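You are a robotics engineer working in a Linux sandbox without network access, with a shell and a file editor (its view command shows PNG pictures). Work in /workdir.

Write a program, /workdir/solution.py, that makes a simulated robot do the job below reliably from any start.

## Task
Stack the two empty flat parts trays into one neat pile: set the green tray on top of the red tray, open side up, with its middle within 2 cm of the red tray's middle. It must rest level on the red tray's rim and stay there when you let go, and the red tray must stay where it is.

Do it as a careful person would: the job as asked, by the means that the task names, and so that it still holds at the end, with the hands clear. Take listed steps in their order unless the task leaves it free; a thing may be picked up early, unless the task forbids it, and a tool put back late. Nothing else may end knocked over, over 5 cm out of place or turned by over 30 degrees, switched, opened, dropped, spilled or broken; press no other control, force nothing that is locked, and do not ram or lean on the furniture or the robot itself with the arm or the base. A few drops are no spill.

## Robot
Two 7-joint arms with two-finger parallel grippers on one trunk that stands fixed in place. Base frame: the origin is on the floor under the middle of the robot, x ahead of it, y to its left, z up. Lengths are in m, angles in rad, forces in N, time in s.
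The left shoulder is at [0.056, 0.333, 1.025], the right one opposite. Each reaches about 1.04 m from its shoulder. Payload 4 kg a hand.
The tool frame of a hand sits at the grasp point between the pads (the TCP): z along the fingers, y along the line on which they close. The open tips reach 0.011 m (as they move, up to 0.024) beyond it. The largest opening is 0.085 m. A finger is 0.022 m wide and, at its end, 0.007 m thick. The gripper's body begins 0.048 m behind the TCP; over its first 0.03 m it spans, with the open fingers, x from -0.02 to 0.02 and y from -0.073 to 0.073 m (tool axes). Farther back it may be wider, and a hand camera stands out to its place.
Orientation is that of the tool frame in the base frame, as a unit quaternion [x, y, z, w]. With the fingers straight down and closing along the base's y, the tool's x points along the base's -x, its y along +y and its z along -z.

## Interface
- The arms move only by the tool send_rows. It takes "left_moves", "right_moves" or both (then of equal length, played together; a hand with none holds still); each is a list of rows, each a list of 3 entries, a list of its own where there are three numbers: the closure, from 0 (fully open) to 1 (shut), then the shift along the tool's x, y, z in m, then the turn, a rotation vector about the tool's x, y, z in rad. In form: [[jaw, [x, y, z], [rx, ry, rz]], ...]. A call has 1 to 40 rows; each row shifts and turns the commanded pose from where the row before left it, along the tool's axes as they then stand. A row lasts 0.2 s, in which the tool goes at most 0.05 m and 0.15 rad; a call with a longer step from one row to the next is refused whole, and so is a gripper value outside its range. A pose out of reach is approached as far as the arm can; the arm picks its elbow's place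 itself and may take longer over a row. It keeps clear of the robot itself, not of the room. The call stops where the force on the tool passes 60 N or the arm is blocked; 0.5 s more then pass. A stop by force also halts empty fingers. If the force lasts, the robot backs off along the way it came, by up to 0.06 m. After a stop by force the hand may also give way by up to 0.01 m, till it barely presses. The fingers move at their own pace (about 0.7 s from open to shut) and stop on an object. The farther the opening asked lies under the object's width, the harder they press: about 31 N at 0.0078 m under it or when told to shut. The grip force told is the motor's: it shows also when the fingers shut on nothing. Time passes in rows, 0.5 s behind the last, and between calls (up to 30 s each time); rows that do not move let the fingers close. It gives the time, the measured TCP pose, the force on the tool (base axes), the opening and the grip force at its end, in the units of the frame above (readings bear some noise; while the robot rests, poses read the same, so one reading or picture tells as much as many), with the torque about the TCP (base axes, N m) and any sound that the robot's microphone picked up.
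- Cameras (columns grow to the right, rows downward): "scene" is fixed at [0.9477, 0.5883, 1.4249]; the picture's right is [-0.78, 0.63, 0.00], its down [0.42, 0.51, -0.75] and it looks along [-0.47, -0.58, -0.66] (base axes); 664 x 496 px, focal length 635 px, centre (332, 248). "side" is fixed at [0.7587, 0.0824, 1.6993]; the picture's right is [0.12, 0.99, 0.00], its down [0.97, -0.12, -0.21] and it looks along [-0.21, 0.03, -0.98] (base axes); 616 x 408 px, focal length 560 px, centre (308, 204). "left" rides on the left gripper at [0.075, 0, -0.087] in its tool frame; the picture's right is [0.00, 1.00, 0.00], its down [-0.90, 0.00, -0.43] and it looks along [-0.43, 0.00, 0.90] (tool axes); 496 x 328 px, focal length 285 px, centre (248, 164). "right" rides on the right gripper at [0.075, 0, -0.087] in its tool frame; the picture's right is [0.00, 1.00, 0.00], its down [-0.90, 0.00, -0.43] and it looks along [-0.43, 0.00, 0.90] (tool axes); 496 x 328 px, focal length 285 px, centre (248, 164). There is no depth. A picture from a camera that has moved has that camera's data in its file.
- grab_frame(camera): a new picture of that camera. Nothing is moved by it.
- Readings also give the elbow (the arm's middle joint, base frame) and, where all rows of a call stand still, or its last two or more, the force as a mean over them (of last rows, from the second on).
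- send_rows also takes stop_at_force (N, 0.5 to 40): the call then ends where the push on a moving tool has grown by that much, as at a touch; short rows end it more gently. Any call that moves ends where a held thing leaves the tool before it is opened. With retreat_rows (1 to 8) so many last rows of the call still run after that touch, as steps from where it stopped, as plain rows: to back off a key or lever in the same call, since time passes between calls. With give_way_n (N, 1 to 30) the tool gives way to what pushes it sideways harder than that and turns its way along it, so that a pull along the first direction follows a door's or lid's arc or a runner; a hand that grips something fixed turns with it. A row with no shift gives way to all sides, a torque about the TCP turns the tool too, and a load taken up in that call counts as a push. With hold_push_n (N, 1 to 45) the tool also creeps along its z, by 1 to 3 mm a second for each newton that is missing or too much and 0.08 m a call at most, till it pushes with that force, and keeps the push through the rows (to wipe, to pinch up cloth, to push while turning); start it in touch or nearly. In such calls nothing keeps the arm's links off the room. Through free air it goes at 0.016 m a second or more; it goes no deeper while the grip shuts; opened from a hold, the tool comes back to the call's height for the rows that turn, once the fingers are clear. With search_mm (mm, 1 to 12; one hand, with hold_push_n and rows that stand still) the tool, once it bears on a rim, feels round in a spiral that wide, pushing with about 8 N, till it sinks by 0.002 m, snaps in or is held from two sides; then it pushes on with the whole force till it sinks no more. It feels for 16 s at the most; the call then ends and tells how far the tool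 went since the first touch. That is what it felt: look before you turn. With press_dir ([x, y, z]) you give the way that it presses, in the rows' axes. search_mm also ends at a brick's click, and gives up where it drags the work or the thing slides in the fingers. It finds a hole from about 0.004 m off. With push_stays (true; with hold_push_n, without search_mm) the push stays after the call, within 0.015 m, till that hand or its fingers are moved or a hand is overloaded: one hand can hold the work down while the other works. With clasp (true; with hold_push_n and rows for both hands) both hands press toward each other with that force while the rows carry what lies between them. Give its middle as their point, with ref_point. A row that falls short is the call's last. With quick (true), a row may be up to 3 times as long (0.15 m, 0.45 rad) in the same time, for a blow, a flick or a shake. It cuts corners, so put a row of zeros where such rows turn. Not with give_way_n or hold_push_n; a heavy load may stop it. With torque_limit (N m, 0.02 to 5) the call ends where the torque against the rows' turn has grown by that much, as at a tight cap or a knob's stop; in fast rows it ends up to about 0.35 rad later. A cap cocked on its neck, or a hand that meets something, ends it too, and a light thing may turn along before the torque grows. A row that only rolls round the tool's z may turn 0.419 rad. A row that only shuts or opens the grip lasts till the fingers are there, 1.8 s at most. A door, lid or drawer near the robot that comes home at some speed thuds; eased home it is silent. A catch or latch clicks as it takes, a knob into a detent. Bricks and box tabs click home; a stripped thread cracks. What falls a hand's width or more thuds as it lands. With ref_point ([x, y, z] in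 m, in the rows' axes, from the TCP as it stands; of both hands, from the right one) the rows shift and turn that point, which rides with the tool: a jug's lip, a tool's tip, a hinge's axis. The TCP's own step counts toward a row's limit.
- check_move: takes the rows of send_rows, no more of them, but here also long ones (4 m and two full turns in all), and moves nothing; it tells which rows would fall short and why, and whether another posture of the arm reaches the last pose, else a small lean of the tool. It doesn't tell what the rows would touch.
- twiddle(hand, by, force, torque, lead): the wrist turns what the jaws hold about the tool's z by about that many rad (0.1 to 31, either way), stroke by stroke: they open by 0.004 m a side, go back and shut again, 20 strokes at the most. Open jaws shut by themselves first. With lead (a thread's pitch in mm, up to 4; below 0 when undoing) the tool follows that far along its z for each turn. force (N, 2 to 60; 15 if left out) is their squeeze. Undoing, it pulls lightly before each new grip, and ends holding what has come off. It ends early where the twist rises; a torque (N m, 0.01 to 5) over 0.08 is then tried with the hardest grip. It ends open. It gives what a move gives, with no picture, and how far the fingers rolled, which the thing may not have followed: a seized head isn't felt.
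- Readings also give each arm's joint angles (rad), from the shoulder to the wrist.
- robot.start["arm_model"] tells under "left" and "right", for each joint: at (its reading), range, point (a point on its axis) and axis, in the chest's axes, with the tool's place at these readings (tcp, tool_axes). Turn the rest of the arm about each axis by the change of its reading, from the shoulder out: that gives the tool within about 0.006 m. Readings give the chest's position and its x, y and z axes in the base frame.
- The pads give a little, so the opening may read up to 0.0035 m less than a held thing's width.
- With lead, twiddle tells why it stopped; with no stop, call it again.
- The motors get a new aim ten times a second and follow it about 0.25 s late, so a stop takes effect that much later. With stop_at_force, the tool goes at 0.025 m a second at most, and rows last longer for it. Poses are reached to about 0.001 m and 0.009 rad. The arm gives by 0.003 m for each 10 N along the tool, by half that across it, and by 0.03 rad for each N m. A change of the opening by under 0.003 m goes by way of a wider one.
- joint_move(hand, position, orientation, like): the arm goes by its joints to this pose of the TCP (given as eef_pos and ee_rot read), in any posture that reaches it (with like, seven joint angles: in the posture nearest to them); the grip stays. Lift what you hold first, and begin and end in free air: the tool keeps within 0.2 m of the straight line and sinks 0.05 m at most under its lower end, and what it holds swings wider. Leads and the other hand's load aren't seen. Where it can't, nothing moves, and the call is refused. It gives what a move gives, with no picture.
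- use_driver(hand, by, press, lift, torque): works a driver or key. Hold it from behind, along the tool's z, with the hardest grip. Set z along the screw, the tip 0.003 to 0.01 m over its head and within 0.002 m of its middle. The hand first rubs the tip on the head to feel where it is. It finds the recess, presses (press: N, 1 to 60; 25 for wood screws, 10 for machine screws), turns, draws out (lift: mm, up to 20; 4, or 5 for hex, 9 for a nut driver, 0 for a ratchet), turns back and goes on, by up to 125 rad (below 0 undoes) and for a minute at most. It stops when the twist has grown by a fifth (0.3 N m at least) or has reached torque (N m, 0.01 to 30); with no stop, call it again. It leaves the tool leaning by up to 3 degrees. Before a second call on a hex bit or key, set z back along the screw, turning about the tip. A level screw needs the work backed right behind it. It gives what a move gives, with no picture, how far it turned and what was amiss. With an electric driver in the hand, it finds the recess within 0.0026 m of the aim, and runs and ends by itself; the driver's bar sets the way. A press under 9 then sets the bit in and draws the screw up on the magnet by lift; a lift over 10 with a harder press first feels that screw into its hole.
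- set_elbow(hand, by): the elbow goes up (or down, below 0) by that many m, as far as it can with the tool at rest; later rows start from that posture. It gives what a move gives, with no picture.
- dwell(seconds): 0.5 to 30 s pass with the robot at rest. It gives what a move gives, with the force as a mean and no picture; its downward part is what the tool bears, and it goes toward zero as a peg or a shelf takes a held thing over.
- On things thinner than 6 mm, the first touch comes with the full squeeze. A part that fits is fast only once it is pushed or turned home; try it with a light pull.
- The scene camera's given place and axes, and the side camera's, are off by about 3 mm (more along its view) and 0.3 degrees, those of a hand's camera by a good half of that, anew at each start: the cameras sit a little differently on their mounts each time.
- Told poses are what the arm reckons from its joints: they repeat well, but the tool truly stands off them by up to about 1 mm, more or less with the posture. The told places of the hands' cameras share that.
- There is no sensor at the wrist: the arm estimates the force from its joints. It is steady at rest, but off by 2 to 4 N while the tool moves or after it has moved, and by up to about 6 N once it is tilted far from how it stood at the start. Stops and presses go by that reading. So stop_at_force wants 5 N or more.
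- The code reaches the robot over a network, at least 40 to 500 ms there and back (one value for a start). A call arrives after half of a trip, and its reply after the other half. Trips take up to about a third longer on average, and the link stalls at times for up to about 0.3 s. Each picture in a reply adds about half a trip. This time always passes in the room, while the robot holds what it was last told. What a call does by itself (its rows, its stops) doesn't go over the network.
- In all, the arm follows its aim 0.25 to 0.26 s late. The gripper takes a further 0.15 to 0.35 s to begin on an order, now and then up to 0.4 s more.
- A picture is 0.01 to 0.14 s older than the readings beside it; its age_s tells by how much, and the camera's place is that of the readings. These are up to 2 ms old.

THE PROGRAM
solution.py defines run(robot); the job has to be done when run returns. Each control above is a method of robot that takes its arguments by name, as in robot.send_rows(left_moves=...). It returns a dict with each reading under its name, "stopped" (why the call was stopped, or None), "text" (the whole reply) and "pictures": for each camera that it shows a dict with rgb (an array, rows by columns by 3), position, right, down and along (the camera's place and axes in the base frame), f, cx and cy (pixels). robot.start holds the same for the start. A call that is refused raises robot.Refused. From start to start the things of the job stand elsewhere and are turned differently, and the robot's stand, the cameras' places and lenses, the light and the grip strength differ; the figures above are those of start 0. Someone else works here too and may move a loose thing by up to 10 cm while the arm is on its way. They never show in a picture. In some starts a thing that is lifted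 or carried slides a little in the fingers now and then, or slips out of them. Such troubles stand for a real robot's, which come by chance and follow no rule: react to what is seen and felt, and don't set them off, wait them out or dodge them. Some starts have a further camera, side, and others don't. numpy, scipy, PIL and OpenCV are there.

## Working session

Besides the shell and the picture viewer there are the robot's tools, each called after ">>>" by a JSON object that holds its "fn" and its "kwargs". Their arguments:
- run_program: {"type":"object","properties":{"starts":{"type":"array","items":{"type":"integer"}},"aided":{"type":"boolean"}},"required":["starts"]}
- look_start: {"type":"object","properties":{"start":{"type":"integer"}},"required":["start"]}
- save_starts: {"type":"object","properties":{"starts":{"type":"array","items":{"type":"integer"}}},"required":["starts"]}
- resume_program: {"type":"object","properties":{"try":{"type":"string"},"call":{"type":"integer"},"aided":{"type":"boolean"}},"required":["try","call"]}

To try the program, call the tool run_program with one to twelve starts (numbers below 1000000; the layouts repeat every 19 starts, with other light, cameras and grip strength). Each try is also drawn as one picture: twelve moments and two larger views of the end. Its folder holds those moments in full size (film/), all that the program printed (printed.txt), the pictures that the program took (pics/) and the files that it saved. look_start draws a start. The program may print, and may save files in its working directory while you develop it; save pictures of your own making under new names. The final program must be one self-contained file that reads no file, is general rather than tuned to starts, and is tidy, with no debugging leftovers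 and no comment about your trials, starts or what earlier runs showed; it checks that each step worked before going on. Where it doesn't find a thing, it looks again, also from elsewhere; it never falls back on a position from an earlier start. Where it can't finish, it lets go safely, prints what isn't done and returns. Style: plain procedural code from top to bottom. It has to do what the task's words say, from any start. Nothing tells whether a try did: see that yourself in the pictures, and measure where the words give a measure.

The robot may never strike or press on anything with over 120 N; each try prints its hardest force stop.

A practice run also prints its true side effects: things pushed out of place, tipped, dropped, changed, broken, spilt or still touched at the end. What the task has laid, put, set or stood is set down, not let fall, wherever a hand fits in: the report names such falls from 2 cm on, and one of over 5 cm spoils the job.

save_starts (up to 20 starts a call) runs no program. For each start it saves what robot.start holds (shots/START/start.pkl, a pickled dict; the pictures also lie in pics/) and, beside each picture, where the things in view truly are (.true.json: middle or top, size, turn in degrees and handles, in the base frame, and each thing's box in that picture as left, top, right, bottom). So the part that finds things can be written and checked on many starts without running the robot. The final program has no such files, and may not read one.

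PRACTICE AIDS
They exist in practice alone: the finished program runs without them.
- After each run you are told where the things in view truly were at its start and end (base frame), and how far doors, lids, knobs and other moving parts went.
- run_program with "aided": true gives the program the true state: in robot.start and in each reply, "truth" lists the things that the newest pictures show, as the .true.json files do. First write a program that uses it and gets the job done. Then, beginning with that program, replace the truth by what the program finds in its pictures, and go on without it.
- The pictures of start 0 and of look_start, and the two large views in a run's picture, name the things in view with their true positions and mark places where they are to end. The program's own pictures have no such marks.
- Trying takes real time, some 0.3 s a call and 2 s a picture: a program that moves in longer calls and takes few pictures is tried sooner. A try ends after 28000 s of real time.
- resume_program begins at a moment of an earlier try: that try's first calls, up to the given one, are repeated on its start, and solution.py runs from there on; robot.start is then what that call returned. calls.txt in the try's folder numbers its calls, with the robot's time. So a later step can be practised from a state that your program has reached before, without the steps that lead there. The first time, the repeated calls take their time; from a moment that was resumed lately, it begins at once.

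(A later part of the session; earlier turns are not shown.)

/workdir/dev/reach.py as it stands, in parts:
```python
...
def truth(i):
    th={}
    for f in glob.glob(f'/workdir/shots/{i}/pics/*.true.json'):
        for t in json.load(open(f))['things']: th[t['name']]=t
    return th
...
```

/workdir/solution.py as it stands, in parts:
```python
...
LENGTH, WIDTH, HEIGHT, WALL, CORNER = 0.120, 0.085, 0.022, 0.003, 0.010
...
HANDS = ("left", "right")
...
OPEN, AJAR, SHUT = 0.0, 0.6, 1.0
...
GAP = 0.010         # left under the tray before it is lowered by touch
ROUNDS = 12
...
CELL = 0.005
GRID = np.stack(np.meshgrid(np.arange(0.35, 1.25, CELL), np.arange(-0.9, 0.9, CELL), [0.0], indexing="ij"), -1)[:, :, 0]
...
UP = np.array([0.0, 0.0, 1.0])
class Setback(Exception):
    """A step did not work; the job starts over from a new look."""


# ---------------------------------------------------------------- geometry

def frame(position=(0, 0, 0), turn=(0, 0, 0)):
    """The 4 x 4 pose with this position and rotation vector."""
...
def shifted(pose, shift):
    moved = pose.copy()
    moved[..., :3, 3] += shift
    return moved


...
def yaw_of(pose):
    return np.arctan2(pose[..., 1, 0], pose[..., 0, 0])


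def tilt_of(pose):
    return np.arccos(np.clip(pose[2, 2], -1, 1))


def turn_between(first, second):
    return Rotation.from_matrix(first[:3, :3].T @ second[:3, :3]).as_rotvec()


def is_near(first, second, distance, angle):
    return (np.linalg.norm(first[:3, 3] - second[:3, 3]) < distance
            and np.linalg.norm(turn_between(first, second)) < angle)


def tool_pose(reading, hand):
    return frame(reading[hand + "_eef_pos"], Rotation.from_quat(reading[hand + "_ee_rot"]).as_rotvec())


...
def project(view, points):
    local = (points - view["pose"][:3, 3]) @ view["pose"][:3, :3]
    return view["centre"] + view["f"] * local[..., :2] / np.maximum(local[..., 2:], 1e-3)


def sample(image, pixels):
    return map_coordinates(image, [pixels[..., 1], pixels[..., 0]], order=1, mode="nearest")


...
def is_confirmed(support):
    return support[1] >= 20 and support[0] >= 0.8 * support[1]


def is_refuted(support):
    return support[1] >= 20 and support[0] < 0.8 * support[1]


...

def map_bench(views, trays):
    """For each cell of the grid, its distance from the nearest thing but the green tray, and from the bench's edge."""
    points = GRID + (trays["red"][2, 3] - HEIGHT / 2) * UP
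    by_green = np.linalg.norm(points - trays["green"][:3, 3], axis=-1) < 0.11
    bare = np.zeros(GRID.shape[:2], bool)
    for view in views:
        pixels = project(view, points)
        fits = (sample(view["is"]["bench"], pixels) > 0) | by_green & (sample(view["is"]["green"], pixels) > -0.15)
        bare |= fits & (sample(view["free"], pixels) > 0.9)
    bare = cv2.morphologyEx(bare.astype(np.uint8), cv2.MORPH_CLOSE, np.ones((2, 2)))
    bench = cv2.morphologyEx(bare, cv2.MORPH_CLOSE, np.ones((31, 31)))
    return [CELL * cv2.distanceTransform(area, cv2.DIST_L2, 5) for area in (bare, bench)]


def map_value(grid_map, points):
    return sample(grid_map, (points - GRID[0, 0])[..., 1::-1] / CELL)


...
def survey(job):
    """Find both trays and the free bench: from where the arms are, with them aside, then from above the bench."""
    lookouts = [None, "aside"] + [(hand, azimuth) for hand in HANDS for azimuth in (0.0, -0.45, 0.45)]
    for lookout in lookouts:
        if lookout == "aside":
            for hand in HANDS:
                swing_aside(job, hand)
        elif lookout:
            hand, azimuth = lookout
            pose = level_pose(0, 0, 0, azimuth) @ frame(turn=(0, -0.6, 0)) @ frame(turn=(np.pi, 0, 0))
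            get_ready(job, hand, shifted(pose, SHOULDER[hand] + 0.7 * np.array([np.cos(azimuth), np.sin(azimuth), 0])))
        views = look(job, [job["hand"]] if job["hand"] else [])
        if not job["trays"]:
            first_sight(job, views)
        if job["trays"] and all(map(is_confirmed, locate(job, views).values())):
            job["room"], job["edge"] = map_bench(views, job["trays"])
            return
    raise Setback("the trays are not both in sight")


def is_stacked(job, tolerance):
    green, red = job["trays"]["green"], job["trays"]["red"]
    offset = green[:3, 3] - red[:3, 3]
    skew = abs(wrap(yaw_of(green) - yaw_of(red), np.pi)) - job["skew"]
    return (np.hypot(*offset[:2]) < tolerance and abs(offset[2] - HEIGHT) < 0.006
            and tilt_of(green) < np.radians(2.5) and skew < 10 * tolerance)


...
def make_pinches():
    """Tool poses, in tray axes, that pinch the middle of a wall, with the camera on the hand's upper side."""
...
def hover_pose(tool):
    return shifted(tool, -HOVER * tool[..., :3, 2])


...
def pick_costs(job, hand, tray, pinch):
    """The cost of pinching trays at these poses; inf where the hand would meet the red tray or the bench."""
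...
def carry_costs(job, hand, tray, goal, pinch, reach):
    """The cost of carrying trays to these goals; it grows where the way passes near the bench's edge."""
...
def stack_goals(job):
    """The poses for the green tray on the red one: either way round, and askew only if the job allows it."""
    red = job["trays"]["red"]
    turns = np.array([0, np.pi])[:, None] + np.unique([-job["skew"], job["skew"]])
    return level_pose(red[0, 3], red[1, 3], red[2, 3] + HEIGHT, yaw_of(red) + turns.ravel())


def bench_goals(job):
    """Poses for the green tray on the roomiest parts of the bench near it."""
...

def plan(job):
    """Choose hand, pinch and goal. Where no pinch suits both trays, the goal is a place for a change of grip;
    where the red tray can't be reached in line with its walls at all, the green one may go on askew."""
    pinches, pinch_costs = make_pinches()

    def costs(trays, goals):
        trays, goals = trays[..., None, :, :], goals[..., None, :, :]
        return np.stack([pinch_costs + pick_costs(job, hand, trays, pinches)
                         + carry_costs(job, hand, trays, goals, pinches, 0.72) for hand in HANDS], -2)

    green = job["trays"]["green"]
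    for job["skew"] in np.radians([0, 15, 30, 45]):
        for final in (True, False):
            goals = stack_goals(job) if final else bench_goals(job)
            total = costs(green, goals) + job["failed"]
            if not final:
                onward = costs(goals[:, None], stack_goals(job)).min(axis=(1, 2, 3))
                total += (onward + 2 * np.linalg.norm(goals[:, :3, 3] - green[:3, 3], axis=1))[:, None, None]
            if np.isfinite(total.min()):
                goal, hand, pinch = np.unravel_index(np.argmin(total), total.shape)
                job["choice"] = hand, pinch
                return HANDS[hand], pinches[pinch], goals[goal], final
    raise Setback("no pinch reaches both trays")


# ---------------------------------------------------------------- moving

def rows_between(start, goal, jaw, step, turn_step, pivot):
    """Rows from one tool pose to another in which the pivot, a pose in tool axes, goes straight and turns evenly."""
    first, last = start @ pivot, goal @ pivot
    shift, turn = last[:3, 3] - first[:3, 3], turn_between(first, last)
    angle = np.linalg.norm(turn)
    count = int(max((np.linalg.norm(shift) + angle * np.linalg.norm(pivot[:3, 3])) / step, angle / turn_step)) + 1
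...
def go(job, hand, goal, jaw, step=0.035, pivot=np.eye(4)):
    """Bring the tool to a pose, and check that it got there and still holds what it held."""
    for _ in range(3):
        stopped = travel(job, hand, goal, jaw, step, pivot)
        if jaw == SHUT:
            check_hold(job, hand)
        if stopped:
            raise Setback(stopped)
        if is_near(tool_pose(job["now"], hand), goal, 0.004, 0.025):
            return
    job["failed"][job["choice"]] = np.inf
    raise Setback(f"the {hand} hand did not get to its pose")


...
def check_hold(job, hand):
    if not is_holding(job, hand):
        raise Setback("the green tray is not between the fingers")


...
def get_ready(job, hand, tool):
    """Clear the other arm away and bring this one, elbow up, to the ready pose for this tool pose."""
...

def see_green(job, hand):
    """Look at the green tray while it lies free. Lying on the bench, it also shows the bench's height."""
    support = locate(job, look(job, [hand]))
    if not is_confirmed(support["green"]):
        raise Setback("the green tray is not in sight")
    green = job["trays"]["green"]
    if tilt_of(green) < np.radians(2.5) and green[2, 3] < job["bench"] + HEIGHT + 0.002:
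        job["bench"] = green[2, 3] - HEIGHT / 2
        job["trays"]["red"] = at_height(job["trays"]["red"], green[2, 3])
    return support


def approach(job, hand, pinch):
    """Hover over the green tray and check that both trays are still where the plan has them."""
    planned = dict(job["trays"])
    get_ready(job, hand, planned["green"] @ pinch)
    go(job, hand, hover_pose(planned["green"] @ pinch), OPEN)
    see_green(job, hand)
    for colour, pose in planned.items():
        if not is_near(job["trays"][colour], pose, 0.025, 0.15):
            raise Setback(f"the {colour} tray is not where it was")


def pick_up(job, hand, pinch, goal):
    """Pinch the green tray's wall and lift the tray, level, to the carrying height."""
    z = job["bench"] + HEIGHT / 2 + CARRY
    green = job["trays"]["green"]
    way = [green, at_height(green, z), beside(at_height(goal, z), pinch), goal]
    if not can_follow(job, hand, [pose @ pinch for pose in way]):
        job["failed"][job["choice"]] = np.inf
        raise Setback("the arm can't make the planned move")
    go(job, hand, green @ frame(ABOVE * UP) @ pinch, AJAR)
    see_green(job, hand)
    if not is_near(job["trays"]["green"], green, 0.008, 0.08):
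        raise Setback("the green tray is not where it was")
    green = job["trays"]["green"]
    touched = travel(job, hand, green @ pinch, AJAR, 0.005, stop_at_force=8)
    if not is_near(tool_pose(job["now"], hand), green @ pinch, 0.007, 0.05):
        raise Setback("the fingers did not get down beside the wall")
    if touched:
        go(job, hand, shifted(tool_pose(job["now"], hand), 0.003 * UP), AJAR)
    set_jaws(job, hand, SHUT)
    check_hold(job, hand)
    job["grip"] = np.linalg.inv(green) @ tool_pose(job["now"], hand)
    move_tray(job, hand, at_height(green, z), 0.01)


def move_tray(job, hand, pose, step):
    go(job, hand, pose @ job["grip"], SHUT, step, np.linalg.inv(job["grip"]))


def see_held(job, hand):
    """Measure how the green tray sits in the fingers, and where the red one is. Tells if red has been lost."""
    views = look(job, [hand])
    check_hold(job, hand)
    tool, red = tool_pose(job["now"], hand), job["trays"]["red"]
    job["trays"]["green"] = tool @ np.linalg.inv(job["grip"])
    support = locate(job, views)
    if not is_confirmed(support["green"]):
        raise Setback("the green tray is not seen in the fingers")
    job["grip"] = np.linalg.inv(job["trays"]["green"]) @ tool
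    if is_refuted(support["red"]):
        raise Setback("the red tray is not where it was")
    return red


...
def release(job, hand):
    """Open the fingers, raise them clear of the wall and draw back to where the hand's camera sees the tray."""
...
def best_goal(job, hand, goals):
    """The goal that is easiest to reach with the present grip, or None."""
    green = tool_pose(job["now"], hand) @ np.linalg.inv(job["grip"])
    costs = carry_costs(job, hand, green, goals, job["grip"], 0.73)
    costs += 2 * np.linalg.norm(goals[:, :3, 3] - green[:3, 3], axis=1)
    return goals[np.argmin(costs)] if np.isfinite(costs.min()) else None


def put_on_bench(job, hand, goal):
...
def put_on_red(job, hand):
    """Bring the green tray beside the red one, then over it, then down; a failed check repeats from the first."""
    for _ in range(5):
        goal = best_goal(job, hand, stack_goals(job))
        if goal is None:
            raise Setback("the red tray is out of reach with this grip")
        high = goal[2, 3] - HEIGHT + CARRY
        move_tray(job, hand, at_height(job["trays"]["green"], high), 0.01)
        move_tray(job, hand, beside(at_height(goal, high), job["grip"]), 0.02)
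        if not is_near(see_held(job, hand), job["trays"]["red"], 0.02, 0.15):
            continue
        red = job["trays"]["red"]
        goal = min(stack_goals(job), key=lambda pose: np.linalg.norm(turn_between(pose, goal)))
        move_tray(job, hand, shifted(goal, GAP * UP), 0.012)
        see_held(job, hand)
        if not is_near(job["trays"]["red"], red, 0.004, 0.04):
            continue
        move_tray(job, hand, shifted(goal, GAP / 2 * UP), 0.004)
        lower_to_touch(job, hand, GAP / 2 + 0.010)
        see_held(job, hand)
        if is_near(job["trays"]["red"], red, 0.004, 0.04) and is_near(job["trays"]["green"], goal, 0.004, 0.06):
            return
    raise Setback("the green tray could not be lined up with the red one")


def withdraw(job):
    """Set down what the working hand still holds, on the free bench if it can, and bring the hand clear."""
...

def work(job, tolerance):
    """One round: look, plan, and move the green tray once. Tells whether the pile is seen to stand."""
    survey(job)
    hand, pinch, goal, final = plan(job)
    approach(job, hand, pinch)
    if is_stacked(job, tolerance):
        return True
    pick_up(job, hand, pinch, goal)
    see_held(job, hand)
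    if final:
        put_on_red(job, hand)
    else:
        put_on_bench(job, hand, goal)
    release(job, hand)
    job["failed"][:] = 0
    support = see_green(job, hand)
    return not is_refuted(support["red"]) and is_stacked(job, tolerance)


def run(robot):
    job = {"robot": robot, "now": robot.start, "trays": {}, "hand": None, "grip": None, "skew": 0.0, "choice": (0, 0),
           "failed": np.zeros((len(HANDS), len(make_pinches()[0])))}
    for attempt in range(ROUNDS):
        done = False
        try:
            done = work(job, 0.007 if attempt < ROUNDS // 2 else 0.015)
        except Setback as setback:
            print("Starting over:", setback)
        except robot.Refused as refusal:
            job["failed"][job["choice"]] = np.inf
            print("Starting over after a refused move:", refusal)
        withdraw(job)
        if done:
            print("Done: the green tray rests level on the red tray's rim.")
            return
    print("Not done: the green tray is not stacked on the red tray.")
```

View /workdir/pics/maps.png

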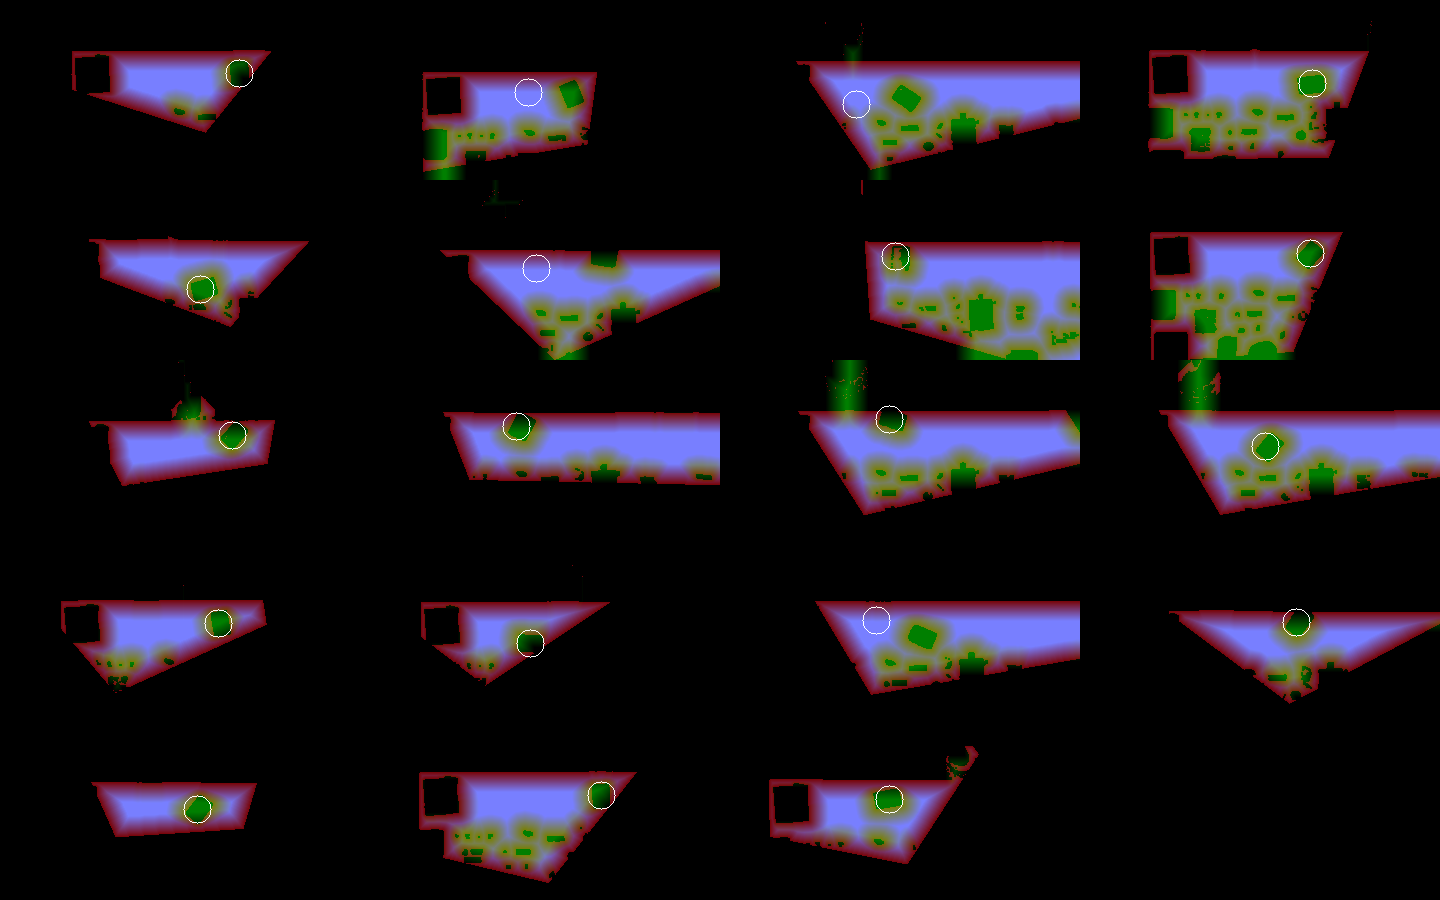

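```bash
cd /workdir && python3 - <<'E'
import sys; sys.path.insert(0,'dev')
from reach import truth
import numpy as np
seen={}
for i in range(19):
    th=truth(i); g=np.array(th['pass tray']['centre']); r=np.array(th['reject tray']['centre'])
    for n,t in th.items():
        if 'tray' in n: continue
        c=np.array(t.get('centre',t.get('top'))); 
        d=min(np.hypot(*(c-g)[:2]),np.hypot(*(c-r)[:2]))
        if n not in seen or d<seen[n][0]: seen[n]=(round(d,3),i,t.get('size'),np.round(c,3).tolist())
for n,v in seen.items(): print(n,v)
E
```

```text
duster (np.float64(0.216), 9, None, [0.72, -0.539, 0.804])
micro plug (np.float64(0.108), 3, [0.015, 0.007, 0.003], [0.878, 0.256, 0.802])
arm card (np.float64(0.172), 3, [0.088, 0.002, 0.03], [0.897, 0.384, 0.804])
zip bag (np.float64(0.192), 11, None, [0.908, 0.168, 0.803])
charging lead (np.float64(0.193), 11, None, [0.907, 0.17, 0.801])
USB plug (np.float64(0.203), 11, [0.014, 0.029, 0.005], [0.918, 0.174, 0.803])
```

View /workdir/shots/4/pics/000_scene.png

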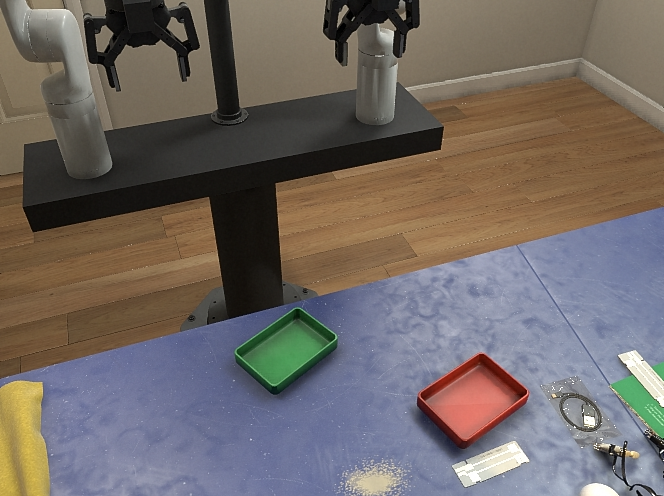

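```bash
cd /workdir && python3 - <<'E'
s=open('solution.py').read()
def rep(a,b):
    global s
    assert s.count(a)==1,(s.count(a),a)
    s=s.replace(a,b)

a=s.index('def map_bench(');b=s.index('def map_value(')
s=s[:a]+'''def map_bench(job):
    """For each cell of the grid, note its distance from the nearest thing but the green tray, and from the bench's
    edge. A later look overrules an earlier one wherever it shows the cell."""
    points = GRID + job["bench"] * UP
    bare = np.zeros(GRID.shape[:2], bool)
    for views, green in job["looks"]:
        by_green = np.linalg.norm(points - green[:3, 3], axis=-1) < 0.11
        shown, fitting = [], []
        for view in views:
            pixels = project(view, points)
            shown.append(sample(view["free"], pixels) > 0.9)
            fitting.append((sample(view["is"]["bench"], pixels) > 0)
                           | by_green & (sample(view["is"]["green"], pixels) > -0.15))
        bare = np.where(np.any(shown, axis=0), np.any(np.logical_and(shown, fitting), axis=0), bare)
    bare = cv2.morphologyEx(bare.astype(np.uint8), cv2.MORPH_CLOSE, np.ones((2, 2)))
    bench = cv2.morphologyEx(bare, cv2.MORPH_CLOSE, np.ones((31, 31)))
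    job["room"], job["edge"] = (CELL * cv2.distanceTransform(area, cv2.DIST_L2, 5) for area in (bare, bench))


'''+s[b:]

rep('''            job["room"], job["edge"] = map_bench(views, job["trays"])
            return
''','''            job["looks"].append((views, job["trays"]["green"]))
            map_bench(job)
            return
''')

a=s.index('def plan(job)');b=s.index('# ---------------------------------------------------------------- moving')
s=s[:a]+'''def plan(job):
    """Choose hand, pinch and goal, and tell whether the goal is the final one. Where no pinch suits both trays, the
    goal is a place for a change of grip; where the red tray can't be reached in line with its walls at all, the
    green one may go on askew. The last choice is kept unless another is clearly better."""
    pinches, pinch_costs = make_pinches()

    def costs(trays, goals):
        trays, goals = trays[..., None, :, :], goals[..., None, :, :]
        return np.stack([pinch_costs + pick_costs(job, hand, trays, pinches)
                         + carry_costs(job, hand, trays, goals, pinches, 0.72) for hand in HANDS], -2)

    green, bias = job["trays"]["green"], np.zeros((len(HANDS), len(pinches)))
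    if job["choice"]:
        bias[job["choice"]] = -0.2
    for choice in job["failed"]:
        bias[choice] = np.inf
    for skew in np.radians([0, 15, 30, 45]):
        job["skew"] = skew
        for final in (True, False):
            goals = stack_goals(job) if final else bench_goals(job)
            total = costs(green, goals) + bias
            if not final:
                onward = costs(goals[:, None], stack_goals(job)).min(axis=(1, 2, 3))
                total += (onward + 2 * np.linalg.norm(goals[:, :3, 3] - green[:3, 3], axis=1))[:, None, None]
            if np.isfinite(total.min()):
                goal, hand, pinch = np.unravel_index(np.argmin(total), total.shape)
                job["choice"] = hand, pinch
                return HANDS[hand], pinches[pinch], goals[goal], final
    raise Setback("no pinch reaches both trays")


'''+s[b:]

rep('''    job["failed"][job["choice"]] = np.inf
    raise Setback(f"the {hand} hand did not get to its pose")
''','''    raise OutOfReach(f"the {hand} hand did not get to its pose")
''')
rep('''    """A step did not work; the job starts over from a new look."""
''','''    """A step did not work; the job starts over from a new look."""


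class OutOfReach(Setback):
    """The arm can't make a move, so the chosen pinch is not tried again."""
''')
rep('''        job["failed"][job["choice"]] = np.inf
        raise Setback("the arm can't make the planned move")
''','''        raise OutOfReach("the arm can't make the planned move")
''')

a=s.index('def see_green(');b=s.index('def pick_up(')
s=s[:a]+'''def see_green(job, hand):
    """Look at the green tray while it lies free. The first such close view also gives the bench's true height."""
    views = look(job, [hand])
    support = locate(job, views)
    if not is_confirmed(support["green"]):
        raise Setback("the green tray is not in sight")
    if not job["gauged"]:
        job["bench"], job["gauged"] = job["trays"]["green"][2, 3] - HEIGHT / 2, True
        support = locate(job, views)
    if is_refuted(support["red"]):
        raise Setback("the red tray is not where it was")
    return views


def approach(job):
    """Hover over the green tray for a close view, till the plan made from that view is the one in hand."""
    hand, pinch, _, _ = plan(job)
    get_ready(job, hand, job["trays"]["green"] @ pinch)
    for _ in range(4):
        hover = hover_pose(job["trays"]["green"] @ pinch)
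        go(job, hand, hover, OPEN)
        job["looks"].append((see_green(job, hand), job["trays"]["green"]))
        map_bench(job)
        new_hand, pinch, goal, final = plan(job)
        if new_hand != hand or not is_near(hover, hover_pose(job["trays"]["green"] @ pinch), 0.2, 0.7):
            raise Setback("the close view calls for another pinch")
        if is_near(hover, hover_pose(job["trays"]["green"] @ pinch), 0.04, 0.2):
            return hand, pinch, goal, final
    raise Setback("the green tray does not stay in its place")


'''+s[b:]

rep('''    """Measure how the green tray sits in the fingers, and where the red one is. Tells if red has been lost."""
    views = look(job, [hand])
    check_hold(job, hand)
    tool, red = tool_pose(job["now"], hand), job["trays"]["red"]
''','''    """Measure how the green tray sits in the fingers, and where the red one is."""
    views = look(job, [hand])
    check_hold(job, hand)
    tool = tool_pose(job["now"], hand)
''')
rep('''        raise Setback("the red tray is not where it was")
    return red
''','''        raise Setback("the red tray is not where it was")
''')
rep('''    see_held(job, hand)
    move_tray(job, hand, shifted(goal, GAP * UP), 0.008)
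''','''    see_held(job, hand)
    if np.linalg.norm(job["trays"]["red"][:3, 3] - goal[:3, 3]) < 0.16:
        raise Setback("the red tray is in the way")
    move_tray(job, hand, shifted(goal, GAP * UP), 0.008)
''')
rep('''        goal = best_goal(job, hand, stack_goals(job))
        if goal is None:
''','''        red, goal = job["trays"]["red"], best_goal(job, hand, stack_goals(job))
        if goal is None:
''')
rep('''        if not is_near(see_held(job, hand), job["trays"]["red"], 0.02, 0.15):
            continue
''','''        see_held(job, hand)
        if not is_near(job["trays"]["red"], red, 0.02, 0.15):
            continue
''')
a=s.index('def work(')
s=s[:a]+'''def work(job, tolerance):
    """One round: look, plan, and move the green tray once. Tells whether the pile is seen to stand."""
    survey(job)
    hand, pinch, goal, final = approach(job)
    if is_stacked(job, tolerance):
        return True
    pick_up(job, hand, pinch, goal)
    see_held(job, hand)
    if final:
        put_on_red(job, hand)
    else:
        put_on_bench(job, hand, goal)
    release(job, hand)
    job["failed"], job["choice"] = [], None
    see_green(job, hand)
    return is_stacked(job, tolerance)


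def run(robot):
    job = {"robot": robot, "now": robot.start, "trays": {}, "looks": [], "gauged": False,
           "hand": None, "grip": None, "skew": 0.0, "choice": None, "failed": []}
    for attempt in range(ROUNDS):
        done = False
        try:
            done = work(job, 0.007 if attempt < ROUNDS // 2 else 0.015)
        except (Setback, robot.Refused) as setback:
            print("Starting over:", setback)
            if job["choice"] and isinstance(setback, (OutOfReach, robot.Refused)):
                job["failed"].append(job["choice"])
        withdraw(job)
        if done:
            print("Done: the green tray rests level on the red tray's rim.")
            return
    print("Not done: the green tray is not stacked on the red tray.")
'''
open('solution.py','w').write(s)
E
cat > dev/mk.py <<'E'
"""python3 dev/mk.py dbg|clean : write solution.py from dev/main.py, with or without a logging tail"""
import sys
s=open('/workdir/dev/main.py').read()
if sys.argv[1]=='dbg': s+='\n\n'+open('/workdir/dev/tail.py').read()
for extra in sys.argv[2:]: s+='\n\n'+open('/workdir/dev/'+extra).read()
open('/workdir/solution.py','w').write(s)
E
cp solution.py dev/main.py
cat > dev/tail.py <<'E'
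# ---- development logging
import pickle as _pk, time as _t, inspect as _ins
_log = open("log.txt", "w")
_rec = []
def _fmt(p):
    return "[%.4f %.4f %.4f yaw %.1f tilt %.1f]" % (*p[:3, 3], np.degrees(yaw_of(p)), np.degrees(tilt_of(p)))
def _say(*a):
    print(*a, file=_log, flush=True)
_locate, _plan, _travel, _look, _mv, _sj = locate, plan, travel, look, make_view, set_jaws
_pics = []
def make_view(camera, picture, reading):
    _pics.append((camera, picture))
    return _mv(camera, picture, reading)
def look(job, hands):
    _pics.clear()
    v = _look(job, hands)
    _rec.append(dict(pics=list(_pics), now={k: x for k, x in job["now"].items() if k != "pictures"}))
    return v
def locate(job, views):
    t = _t.process_time()
    _rec[-1].setdefault("before", dict(job["trays"])); _rec[-1].setdefault("bench", job["bench"])
    s = _locate(job, views)
    _rec[-1]["after"] = dict(job["trays"])
    st = _ins.stack()
    _say("%.1f LOOK%d %s/%s G" % (job["now"]["clock"], len(_rec) - 1, st[2].function, st[1].function), _fmt(job["trays"]["green"]), s["green"], "R", _fmt(job["trays"]["red"]), s["red"], "cpu %.1f" % (_t.process_time() - t))
    return s
def plan(job):
    r = _plan(job)
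    k = job["choice"][1]
    _say("PLAN", r[0], "wall", k // 24, "dir", k // 12 % 2, "lean", k % 12 * 5, "final", r[3], "skew", job["skew"], _fmt(r[2]))
    return r
def travel(job, hand, goal, jaw, *a, **k):
    r = _travel(job, hand, goal, jaw, *a, **k)
    n = job["now"]; t = tool_pose(n, hand)
    st = [f.function for f in _ins.stack()[1:4]]
    _say("%.1f  %s %s err" % (n["clock"], "/".join(st[::-1]), hand[0]), ((t[:3, 3] - goal[:3, 3]) * 1e3).round(1), "%.3f" % np.linalg.norm(turn_between(t, goal)), "w", n[hand + "_width"], n[hand + "_finger_force"], "F", n[hand + "_wrist_force"], "q6 %.2f" % n[hand + "_joint angles"][5], r or "", n.get("sound", ""))
    return r
def set_jaws(job, hand, jaw):
    _sj(job, hand, jaw)
    n = job["now"]
    _say("%.1f  jaws" % n["clock"], jaw, n[hand + "_width"], n[hand + "_finger_force"], n[hand + "_wrist_force"], n["stopped"])
_run, _print = run, print
def run(robot):
    global print
    def print(*a, **k):
        _print(*a, **k)
        if "file" not in k: _print("PRINT", *a, file=_log, flush=True)
    try:
        _run(robot)
    finally:
        _pk.dump(_rec, open("rec.pkl", "wb"))
E
python3 dev/mk.py dbg && cd /tmp && python3 -c "
import sys; sys.path.insert(0,'/workdir'); import solution"; cd /workdir; python3 - <<'E'
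import pickle
s=pickle.load(open('shots/0/start.pkl','rb'));print(s.keys()); print(s['arm_model']['left']['axis'][0],s['arm_model']['right']['axis'][0])
E
```

```text
dict_keys(['stopped', 'text', 'clock', 'left_eef_pos', 'left_ee_rot', 'left_wrist_force', 'left_ft_torque', 'left_width', 'left_finger_force', 'left_joint angles', 'left_elbow', 'right_eef_pos', 'right_ee_rot', 'right_wrist_force', 'right_ft_torque', 'right_width', 'right_finger_force', 'right_joint angles', 'right_elbow', 'chest position', 'chest axes', 'pictures', 'arm_model'])
[0.0, 0.0, -1.0] [0.0, 0.0, 1.0]
```

>>> {"fn": "run_program", "kwargs": {"starts": [19,20,23]}}

```text
start 19: the program ran to its end; ended at 261 s after 219 calls; force stops 0; side effects: none; picture: runs/004_start19/film.png
truly, at the start (base frame, m): pass tray middle [0.731, -0.015, 0.811], turned -65.0 degrees; reject tray middle [0.722, 0.297, 0.811], turned 4.0 degrees; duster middle [0.72, -0.439, 0.804], its own corners [[0.626, -0.364, 0.801], [0.636, -0.534, 0.801], [0.816, -0.52, 0.801], [0.803, -0.357, 0.801]], 95% lying open
truly, at the end (base frame, m): pass tray middle [0.723, 0.297, 0.833], turned 4.0 degrees; reject tray middle [0.722, 0.297, 0.811], turned 4.0 degrees; arm card middle [0.897, 0.384, 0.804], turned 177.0 degrees; zip bag middle [0.908, 0.268, 0.803], its own corners [[0.862, 0.3, 0.804], [0.858, 0.242, 0.805], [0.952, 0.236, 0.802], [0.956, 0.294, 0.805]], 100% lying open; charging lead middle [0.907, 0.27, 0.801]; USB plug middle [0.918, 0.274, 0.803], turned -124.0 degrees; duster middle [0.72, -0.439, 0.804], its own corners [[0.626, -0.364, 0.801], [0.636, -0.534, 0.801], [0.816, -0.52, 0.801], [0.803, -0.357, 0.801]], 95% lying open; guide cover middle [0.96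, 0.39, 0.803], turned to -0.0 degrees (shut 0.0, open 178.0); build guide middle [0.96, 0.39, 0.802], turned -86.0 degrees; parts list middle [0.965, 0.389, 0.8], its own corners [[0.887, 0.437, 0.8], [0.894, 0.33, 0.8], [1.044, 0.34, 0.8], [1.036, 0.448, 0.8]], 100% lying open; white clockwise motor pod middle [0.978, 0.252, 0.816], turned -63.0 degrees; black anticlockwise motor pod middle [0.989, 0.316, 0.821], turned 87.0 degrees; arm card middle [0.991, 0.381, 0.806], turned 180.0 degrees; arm card middle [0.932, 0.125, 0.801], turned -88.0 degrees; arm card middle [0.997, 0.391, 0.804], turned -180.0 degrees
truly, parts that move: throttle dial turns from 0 (shut) to 120 (open) degrees: 0 at the start, 0 to 0 on the way, 0 at the end; charger mode slider slides from 0 (shut) to 32 (open) mm: 0 at the start, 0 to 0 on the way, 0 at the end; thrust stand switch turns from 0 (shut) to 24 (open) degrees: 0 at the start, 0 to 0 on the way, 0 at the end; top drawer unit drawer slides from 0 (shut) to 355 (open) mm: 0 at the start, 0 to 0 on the way, 0 at the end; charger start key slides from 0 (shut) to 2 (open) mm: -0 at the start, -0 to -0 on the way, -0 at the end; guide cover turns from 0 (shut) to 178 (open) degrees: -0 at the start, -0 to -0 on the way, -0 at the end; propeller turns from 0 (shut) to 360 (open) degrees: 0 at the start, 0 to 0 on the way, 0 at the end
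Starting over: the green tray is not where it was
Starting over: the red tray is not where it was
Starting over: the red tray is not where it was
Starting over: the red tray is not where it was
Starting over: the red tray is not where it was
Starting over: the red tray is not where it was
Starting over: the red tray is not where it was
Starting over: the red tray is not where it was
Starting over: the red tray is not where it was
Starting over: the red tray is not where it was
Starting over: the red tray is not where it was
Starting over: the red tray is not where it was
Not done: the green tray is not stacked on the red tray.

start 20: the program ran to its end; ended at 99 s after 87 calls; force stops 0; side effects: none; picture: runs/004_start20/film.png
truly, at the start (base frame, m): pass tray middle [0.915, -0.094, 0.811], turned -65.0 degrees; reject tray middle [0.809, 0.157, 0.811], turned -158.0 degrees
truly, at the end (base frame, m): pass tray middle [0.809, 0.157, 0.833], turned 22.0 degrees; reject tray middle [0.809, 0.157, 0.811], turned -158.0 degrees; duster middle [0.82, -0.489, 0.804], its own corners [[0.726, -0.414, 0.801], [0.736, -0.584, 0.801], [0.916, -0.57, 0.801], [0.903, -0.407, 0.801]], 95% lying open; zip bag middle [1.008, 0.218, 0.803], its own corners [[0.962, 0.25, 0.804], [0.958, 0.192, 0.805], [1.052, 0.186, 0.802], [1.056, 0.244, 0.805]], 100% lying open; charging lead middle [1.007, 0.22, 0.801]; USB plug middle [1.018, 0.224, 0.803], turned -124.0 degrees; arm card middle [1.032, 0.075, 0.801], turned -88.0 degrees; arm card middle [0.997, 0.334, 0.804], turned 177.0 degrees
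truly, parts that move: throttle dial turns from 0 (shut) to 120 (open) degrees: 0 at the start, 0 to 0 on the way, 0 at the end; thrust stand switch turns from 0 (shut) to 24 (open) degrees: 0 at the start, 0 to 0 on the way, 0 at the end; propeller turns from 0 (shut) to 360 (open) degrees: 0 at the start, 0 to 0 on the way, 0 at the end; top drawer unit drawer slides from 0 (shut) to 355 (open) mm: 0 at the start, 0 to 0 on the way, 0 at the end; propeller turns from 0 (shut) to 360 (open) degrees: 0 at the start, 0 to 0 on the way, 0 at the end; guide cover turns from 0 (shut) to 178 (open) degrees: -0 at the start, -0 to -0 on the way, -0 at the end; propeller turns from 0 (shut) to 360 (open) degrees: 1.3 at the start, 1.3 to 1.3 on the way, 1.3 at the end; propeller turns from 0 (shut) to 360 (open) degrees: 0 at the start, 0 to 0 on the way, 0 at the end
Done: the green tray rests level on the red tray's rim.

start 23: the program ran to its end; ended at 72 s after 82 calls; force stops 0; side effects: none; picture: runs/004_start23/film.png
truly, at the start (base frame, m): pass tray middle [0.742, -0.099, 0.811], turned -65.0 degrees; reject tray middle [0.9, 0.097, 0.811], turned -74.0 degrees
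truly, at the end (base frame, m): pass tray middle [0.901, 0.097, 0.833], turned -74.0 degrees; reject tray middle [0.9, 0.097, 0.811], turned -74.0 degrees; micro plug middle [0.928, 0.206, 0.802], turned -93.0 degrees; zip bag middle [0.958, 0.218, 0.803], its own corners [[0.912, 0.25, 0.804], [0.908, 0.192, 0.805], [1.002, 0.186, 0.802], [1.006, 0.244, 0.805]], 100% lying open; charging lead middle [0.957, 0.22, 0.801]; USB plug middle [0.968, 0.224, 0.803], turned -124.0 degrees; arm card middle [0.947, 0.334, 0.804], turned 177.0 degrees; arm card middle [0.982, 0.075, 0.801], turned -88.0 degrees; white clockwise motor pod middle [1.028, 0.202, 0.816], turned -63.0 degrees; propeller middle [1.036, 0.223, 0.821], turned to 0.0 degrees (shut 0.0, open 360.0); black anticlockwise motor pod middle [1.039, 0.266, 0.821], turned 87.0 degrees; guide cover middle [1.01, 0.34, 0.803], turned to -0.0 degrees (shut 0.0, open 178.0); build guide middle [1.01, 0.34, 0.802], turned -86.0 degrees; parts list middle [1.015, 0.339, 0.8], its own corners [[0.937, 0.387, 0.8], [0.944, 0.28, 0.8], [1.094, 0.29, 0.8], [1.086, 0.398, 0.8]], 100% lying open; drone canopy middle [1.068, 0.161, 0.809], turned -90.0 degrees; propeller middle [1.051, 0.284, 0.806], turned to 1.3 degrees (shut 0.0, open 360.0)
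truly, parts that move: throttle dial turns from 0 (shut) to 120 (open) degrees: 0 at the start, 0 to 0 on the way, 0 at the end; thrust stand switch turns from 0 (shut) to 24 (open) degrees: 0 at the start, 0 to 0 on the way, 0 at the end; propeller turns from 0 (shut) to 360 (open) degrees: 0 at the start, 0 to 0 on the way, 0 at the end; top drawer unit drawer slides from 0 (shut) to 355 (open) mm: 0 at the start, 0 to 0 on the way, 0 at the end; propeller turns from 0 (shut) to 360 (open) degrees: 0 at the start, 0 to 0 on the way, 0 at the end; propeller turns from 0 (shut) to 360 (open) degrees: 0 at the start, 0 to 0 on the way, 0 at the end; propeller turns from 0 (shut) to 360 (open) degrees: 1.3 at the start, 1.3 to 1.3 on the way, 1.3 at the end; guide cover turns from 0 (shut) to 178 (open) degrees: -0 at the start, -0 to -0 on the way, -0 at the end
Done: the green tray rests level on the red tray's rim.
```

```bash
cd /workdir && cut -c1-210 runs/004_start19/log.txt | head -60
```

```text
1.2 LOOK0 work/survey G [0.7284 -0.0180 0.8197 yaw 115.0 tilt 6.3] [204. 204.] R [0.7208 0.2926 0.8188 yaw 3.4 tilt 0.0] [204. 204.] cpu 0.1
PLAN left wall 1 dir 0 lean 15 final True skew 0.0 [0.7208 0.2926 0.8408 yaw -176.6 tilt 0.0]
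11.5  work/approach/go l err [-0.1 -0.1 -0. ] 0.001 w 0.0851 0.1 F [0.4, -1.2, 1.3] q6 1.07  
12.8 LOOK1 approach/see_green G [0.7288 -0.0153 0.8100 yaw 115.0 tilt 5.3] [284. 284.] R [0.7228 0.2957 0.8168 yaw 3.5 tilt 0.0] [204. 204.] cpu 0.1
12.8 LOOK1 approach/see_green G [0.7288 -0.0152 0.8096 yaw 115.0 tilt 5.4] [284. 284.] R [0.7226 0.2961 0.8152 yaw 3.5 tilt 0.0] [204. 204.] cpu 0.1
PLAN left wall 1 dir 0 lean 15 final True skew 0.0 [0.7226 0.2961 0.8372 yaw -176.5 tilt 0.0]
16.7  work/pick_up/go l err [0.3 0.2 0.6] 0.003 w 0.034 0.1 F [1.0, -0.2, 1.0] q6 0.98  
18.0 LOOK2 pick_up/see_green G [0.7302 -0.0146 0.8084 yaw 114.8 tilt 0.0] [200. 208.] R [0.7233 0.2978 0.8091 yaw 3.5 tilt 0.0] [204. 204.] cpu 0.3
PRINT Starting over: the green tray is not where it was
20.7  jaws 0.6 0.034 0.0 [1.2, 0.0, 0.9] None
22.3  run/withdraw/release l err [-0.5 -0.6  0.4] 0.003 w 0.034 0.0 F [1.9, -1.0, 0.7] q6 1.06  
24.2  run/withdraw/release l err [ 1.   0.5 -0.2] 0.004 w 0.0851 0.2 F [1.1, -0.2, 0.9] q6 1.18  
25.8  run/run/withdraw l err [-0.1  0.1  0.7] 0.000 w 0.0851 0.0 F [1.8, -0.5, 0.4] q6 1.11  
27.1 LOOK3 work/survey G [0.7299 -0.0136 0.8054 yaw 114.9 tilt 7.2] [285. 305.] R [0.7232 0.2993 0.8084 yaw 3.5 tilt 0.0] [204. 204.] cpu 0.1
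PLAN left wall 1 dir 0 lean 15 final True skew 0.0 [0.7232 0.2993 0.8304 yaw -176.5 tilt 0.0]
31.4  work/approach/go l err [ 0.3 -0.2 -0.5] 0.003 w 0.0851 0.0 F [-0.1, -1.2, 2.0] q6 1.03  
32.7 LOOK4 approach/see_green G [0.7293 -0.0149 0.8082 yaw 114.9 tilt 7.3] [268. 273.] R [0.7220 0.2979 0.8085 yaw 3.4 tilt 0.0] [204. 204.] cpu 0.1
PLAN left wall 1 dir 0 lean 15 final True skew 0.0 [0.7220 0.2979 0.8305 yaw -176.6 tilt 0.0]
36.5  work/pick_up/go l err [ 0.1  0.8 -0.3] 0.008 w 0.034 0.0 F [0.0, -0.9, 0.9] q6 0.93  
37.9 LOOK5 pick_up/see_green G [0.7299 -0.0153 0.8060 yaw 115.0 tilt 6.8] [214. 214.] R [0.7228 0.2975 0.8079 yaw 3.5 tilt 0.0] [204. 204.] cpu 0.1
41.8  run/work/pick_up l err [-0.5 -0.1  4. ] 0.009 w 0.0345 1.4 F [-2.1, 1.7, 6.3] q6 0.90  
43.4  jaws 1.0 0.0032 27.3 [0.8, 0.0, 8.5] None
45.4  pick_up/move_tray/go l err [-1.5  1.  -6.6] 0.003 w 0.0032 26.9 F [0.7, -1.0, 0.6] q6 1.14  
46.4  pick_up/move_tray/go l err [-0.2 -0.7  0.1] 0.002 w 0.0032 26.2 F [0.5, 0.0, 1.4] q6 1.16  
47.7 LOOK6 work/see_held G [0.7306 -0.0160 0.8582 yaw 114.9 tilt 0.0] [161. 162.] R [0.7221 0.2977 0.8092 yaw 3.6 tilt 0.0] [204. 204.] cpu 0.2
50.3  put_on_red/move_tray/go l err [-0.2  0.   0.1] 0.000 w 0.0032 27.0 F [1.3, 0.8, 0.6] q6 1.15  
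55.3  put_on_red/move_tray/go l err [ 1.2  0.1 -0.3] 0.007 w 0.0028 26.9 F [1.4, -0.8, 0.8] q6 0.81  
56.6 LOOK7 put_on_red/see_held G [0.7131 0.3415 0.8507 yaw -176.8 tilt 0.0] [97. 97.] R [0.7216 0.2951 0.8084 yaw 3.4 tilt 0.0] [112. 114.] cpu 0.2
60.2  put_on_red/move_tray/go l err [-0.1  0.  -0.1] 0.006 w 0.0028 27.2 F [1.9, 0.3, 0.0] q6 0.82  
61.5 LOOK8 put_on_red/see_held G [0.7210 0.2949 0.8405 yaw -176.2 tilt 0.0] [94. 95.] R [0.7221 0.2931 0.8099 yaw 4.0 tilt 0.0] [39. 39.] cpu 0.2
64.3  put_on_red/move_tray/go l err [ 0.2  0.1 -0.1] 0.002 w 0.0028 26.1 F [1.1, -1.0, 1.2] q6 0.81  
66.4  work/put_on_red/lower_to_touch l err [-0.3  0.4 10.2] 0.009 w 0.0028 26.9 F [0.0, -0.9, 2.3] q6 0.82 stopped in row 6 (left hand): the force on the tool changed by as much as was asked; the commanded pose
67.7 LOOK9 put_on_red/see_held G [0.7213 0.2959 0.8314 yaw -176.6 tilt 0.0] [88. 89.] R [0.7221 0.2931 0.8099 yaw 4.0 tilt 0.0] [36. 50.] cpu 1.2
PRINT Starting over: the red tray is not where it was
71.7  withdraw/move_tray/go l err [ 0.7 -0.6 -0.7] 0.003 w 0.0028 26.7 F [1.9, 0.7, 0.0] q6 0.84  
74.5  withdraw/move_tray/go l err [ 0.6 -0.8 -0.5] 0.004 w 0.0028 26.6 F [1.9, -2.0, 1.4] q6 1.03  
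80.3  run/withdraw/lower_to_touch l err [-0.2  0.8 14.9] 0.009 w 0.0028 27.0 F [0.6, 0.2, 2.3] q6 0.94 stopped in row 25 (left hand): the force on the tool changed by as much as was asked; the commanded pose no
81.8  jaws 0.6 0.034 0.1 [1.2, -0.3, 0.7] None
83.3  run/withdraw/release l err [ 0.5  0.1 -0. ] 0.000 w 0.034 0.0 F [0.7, -0.3, 1.4] q6 1.02  
85.2  run/withdraw/release l err [ 0.  -0.2  0.4] 0.006 w 0.0851 0.0 F [1.6, 0.1, 0.8] q6 1.13  
87.0  run/run/withdraw l err [-0.1 -0.7 -0.2] 0.003 w 0.0851 0.0 F [0.4, 0.2, 2.0] q6 1.11  
88.3 LOOK10 work/survey G [0.7899 0.4594 0.8104 yaw 179.5 tilt 6.8] [181. 182.] R [0.7208 0.2950 0.8099 yaw 3.6 tilt 0.0] [306. 306.] cpu 0.5
PLAN left wall 1 dir 0 lean 15 final True skew 0.0 [0.7208 0.2950 0.8319 yaw -176.4 tilt 0.0]
93.3  work/approach/go l err [-0.9  0.3 -0.9] 0.007 w 0.0851 0.0 F [1.0, -1.0, 1.9] q6 1.20  
94.6 LOOK11 approach/see_green G [0.7904 0.4591 0.8093 yaw 179.4 tilt 2.8] [185. 185.] R [0.7214 0.2944 0.8088 yaw 3.5 tilt 0.0] [265. 266.] cpu 0.1
PLAN left wall 1 dir 0 lean 15 final True skew 0.0 [0.7214 0.2944 0.8308 yaw -176.5 tilt 0.0]
98.5  work/pick_up/go l err [-0.2  0.6 -0.1] 0.009 w 0.0336 0.0 F [1.2, 0.2, 1.7] q6 1.02  
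99.8 LOOK12 pick_up/see_green G [0.7904 0.4596 0.8100 yaw 179.4 tilt 2.5] [91. 93.] R [0.7210 0.2950 0.8089 yaw 3.4 tilt 0.0] [231. 231.] cpu 0.1
103.6  run/work/pick_up l err [-0.6  0.5  0.6] 0.005 w 0.0336 0.1 F [0.9, 0.0, 1.3] q6 0.95  
105.2  jaws 1.0 0.0032 27.0 [2.2, 0.1, 2.9] None
107.0  pick_up/move_tray/go l err [-0.1 -0.  -0.2] 0.004 w 0.0028 26.4 F [2.1, -0.7, 1.0] q6 1.02  
108.2 LOOK13 work/see_held G [0.7905 0.4587 0.8483 yaw 179.6 tilt 0.0] [65. 66.] R [0.7214 0.2954 0.8096 yaw 3.4 tilt 0.0] [232. 232.] cpu 0.2
110.9  put_on_red/move_tray/go l err [-0.1  0.   0. ] 0.000 w 0.0028 26.9 F [0.6, -1.0, 0.6] q6 1.03  
113.3  put_on_red/move_tray/go l err [0.2 0.1 0.5] 0.003 w 0.0028 26.6 F [1.1, -0.4, 0.1] q6 0.81  
114.6 LOOK14 put_on_red/see_held G [0.7114 0.3398 0.8513 yaw -176.9 tilt 0.0] [102. 102.] R [0.7216 0.2954 0.8086 yaw 3.4 tilt 0.0] [114. 116.] cpu 0.2
117.9  put_on_red/move_tray/go l err [-0.2 -0.2 -0.5] 0.006 w 0.0028 26.7 F [1.7, -0.6, -0.4] q6 0.83  
119.2 LOOK15 put_on_red/see_held G [0.7215 0.2954 0.8410 yaw -176.9 tilt 0.0] [100. 100.] R [0.7221 0.2934 0.8100 yaw 4.1 tilt 0.0] [39. 39.] cpu 0.2
122.0  put_on_red/move_tray/go l err [-0.1 -0.3 -0.3] 0.004 w 0.0028 27.2 F [1.3, -0.4, 0.4] q6 0.82  
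124.2  work/put_on_red/lower_to_touch l err [ 0.6 -0.1  9.7] 0.002 w 0.0028 26.7 F [1.6, -0.8, 2.1] q6 0.80 stopped in row 7 (left hand): the force on the tool changed by as much as was asked; the commanded pos
125.4 LOOK16 put_on_red/see_held G [0.7223 0.2951 0.8302 yaw -176.4 tilt 0.0] [73. 73.] R [0.7216 0.2921 0.8100 yaw 3.9 tilt 0.0] [36. 45.] cpu 0.2
```

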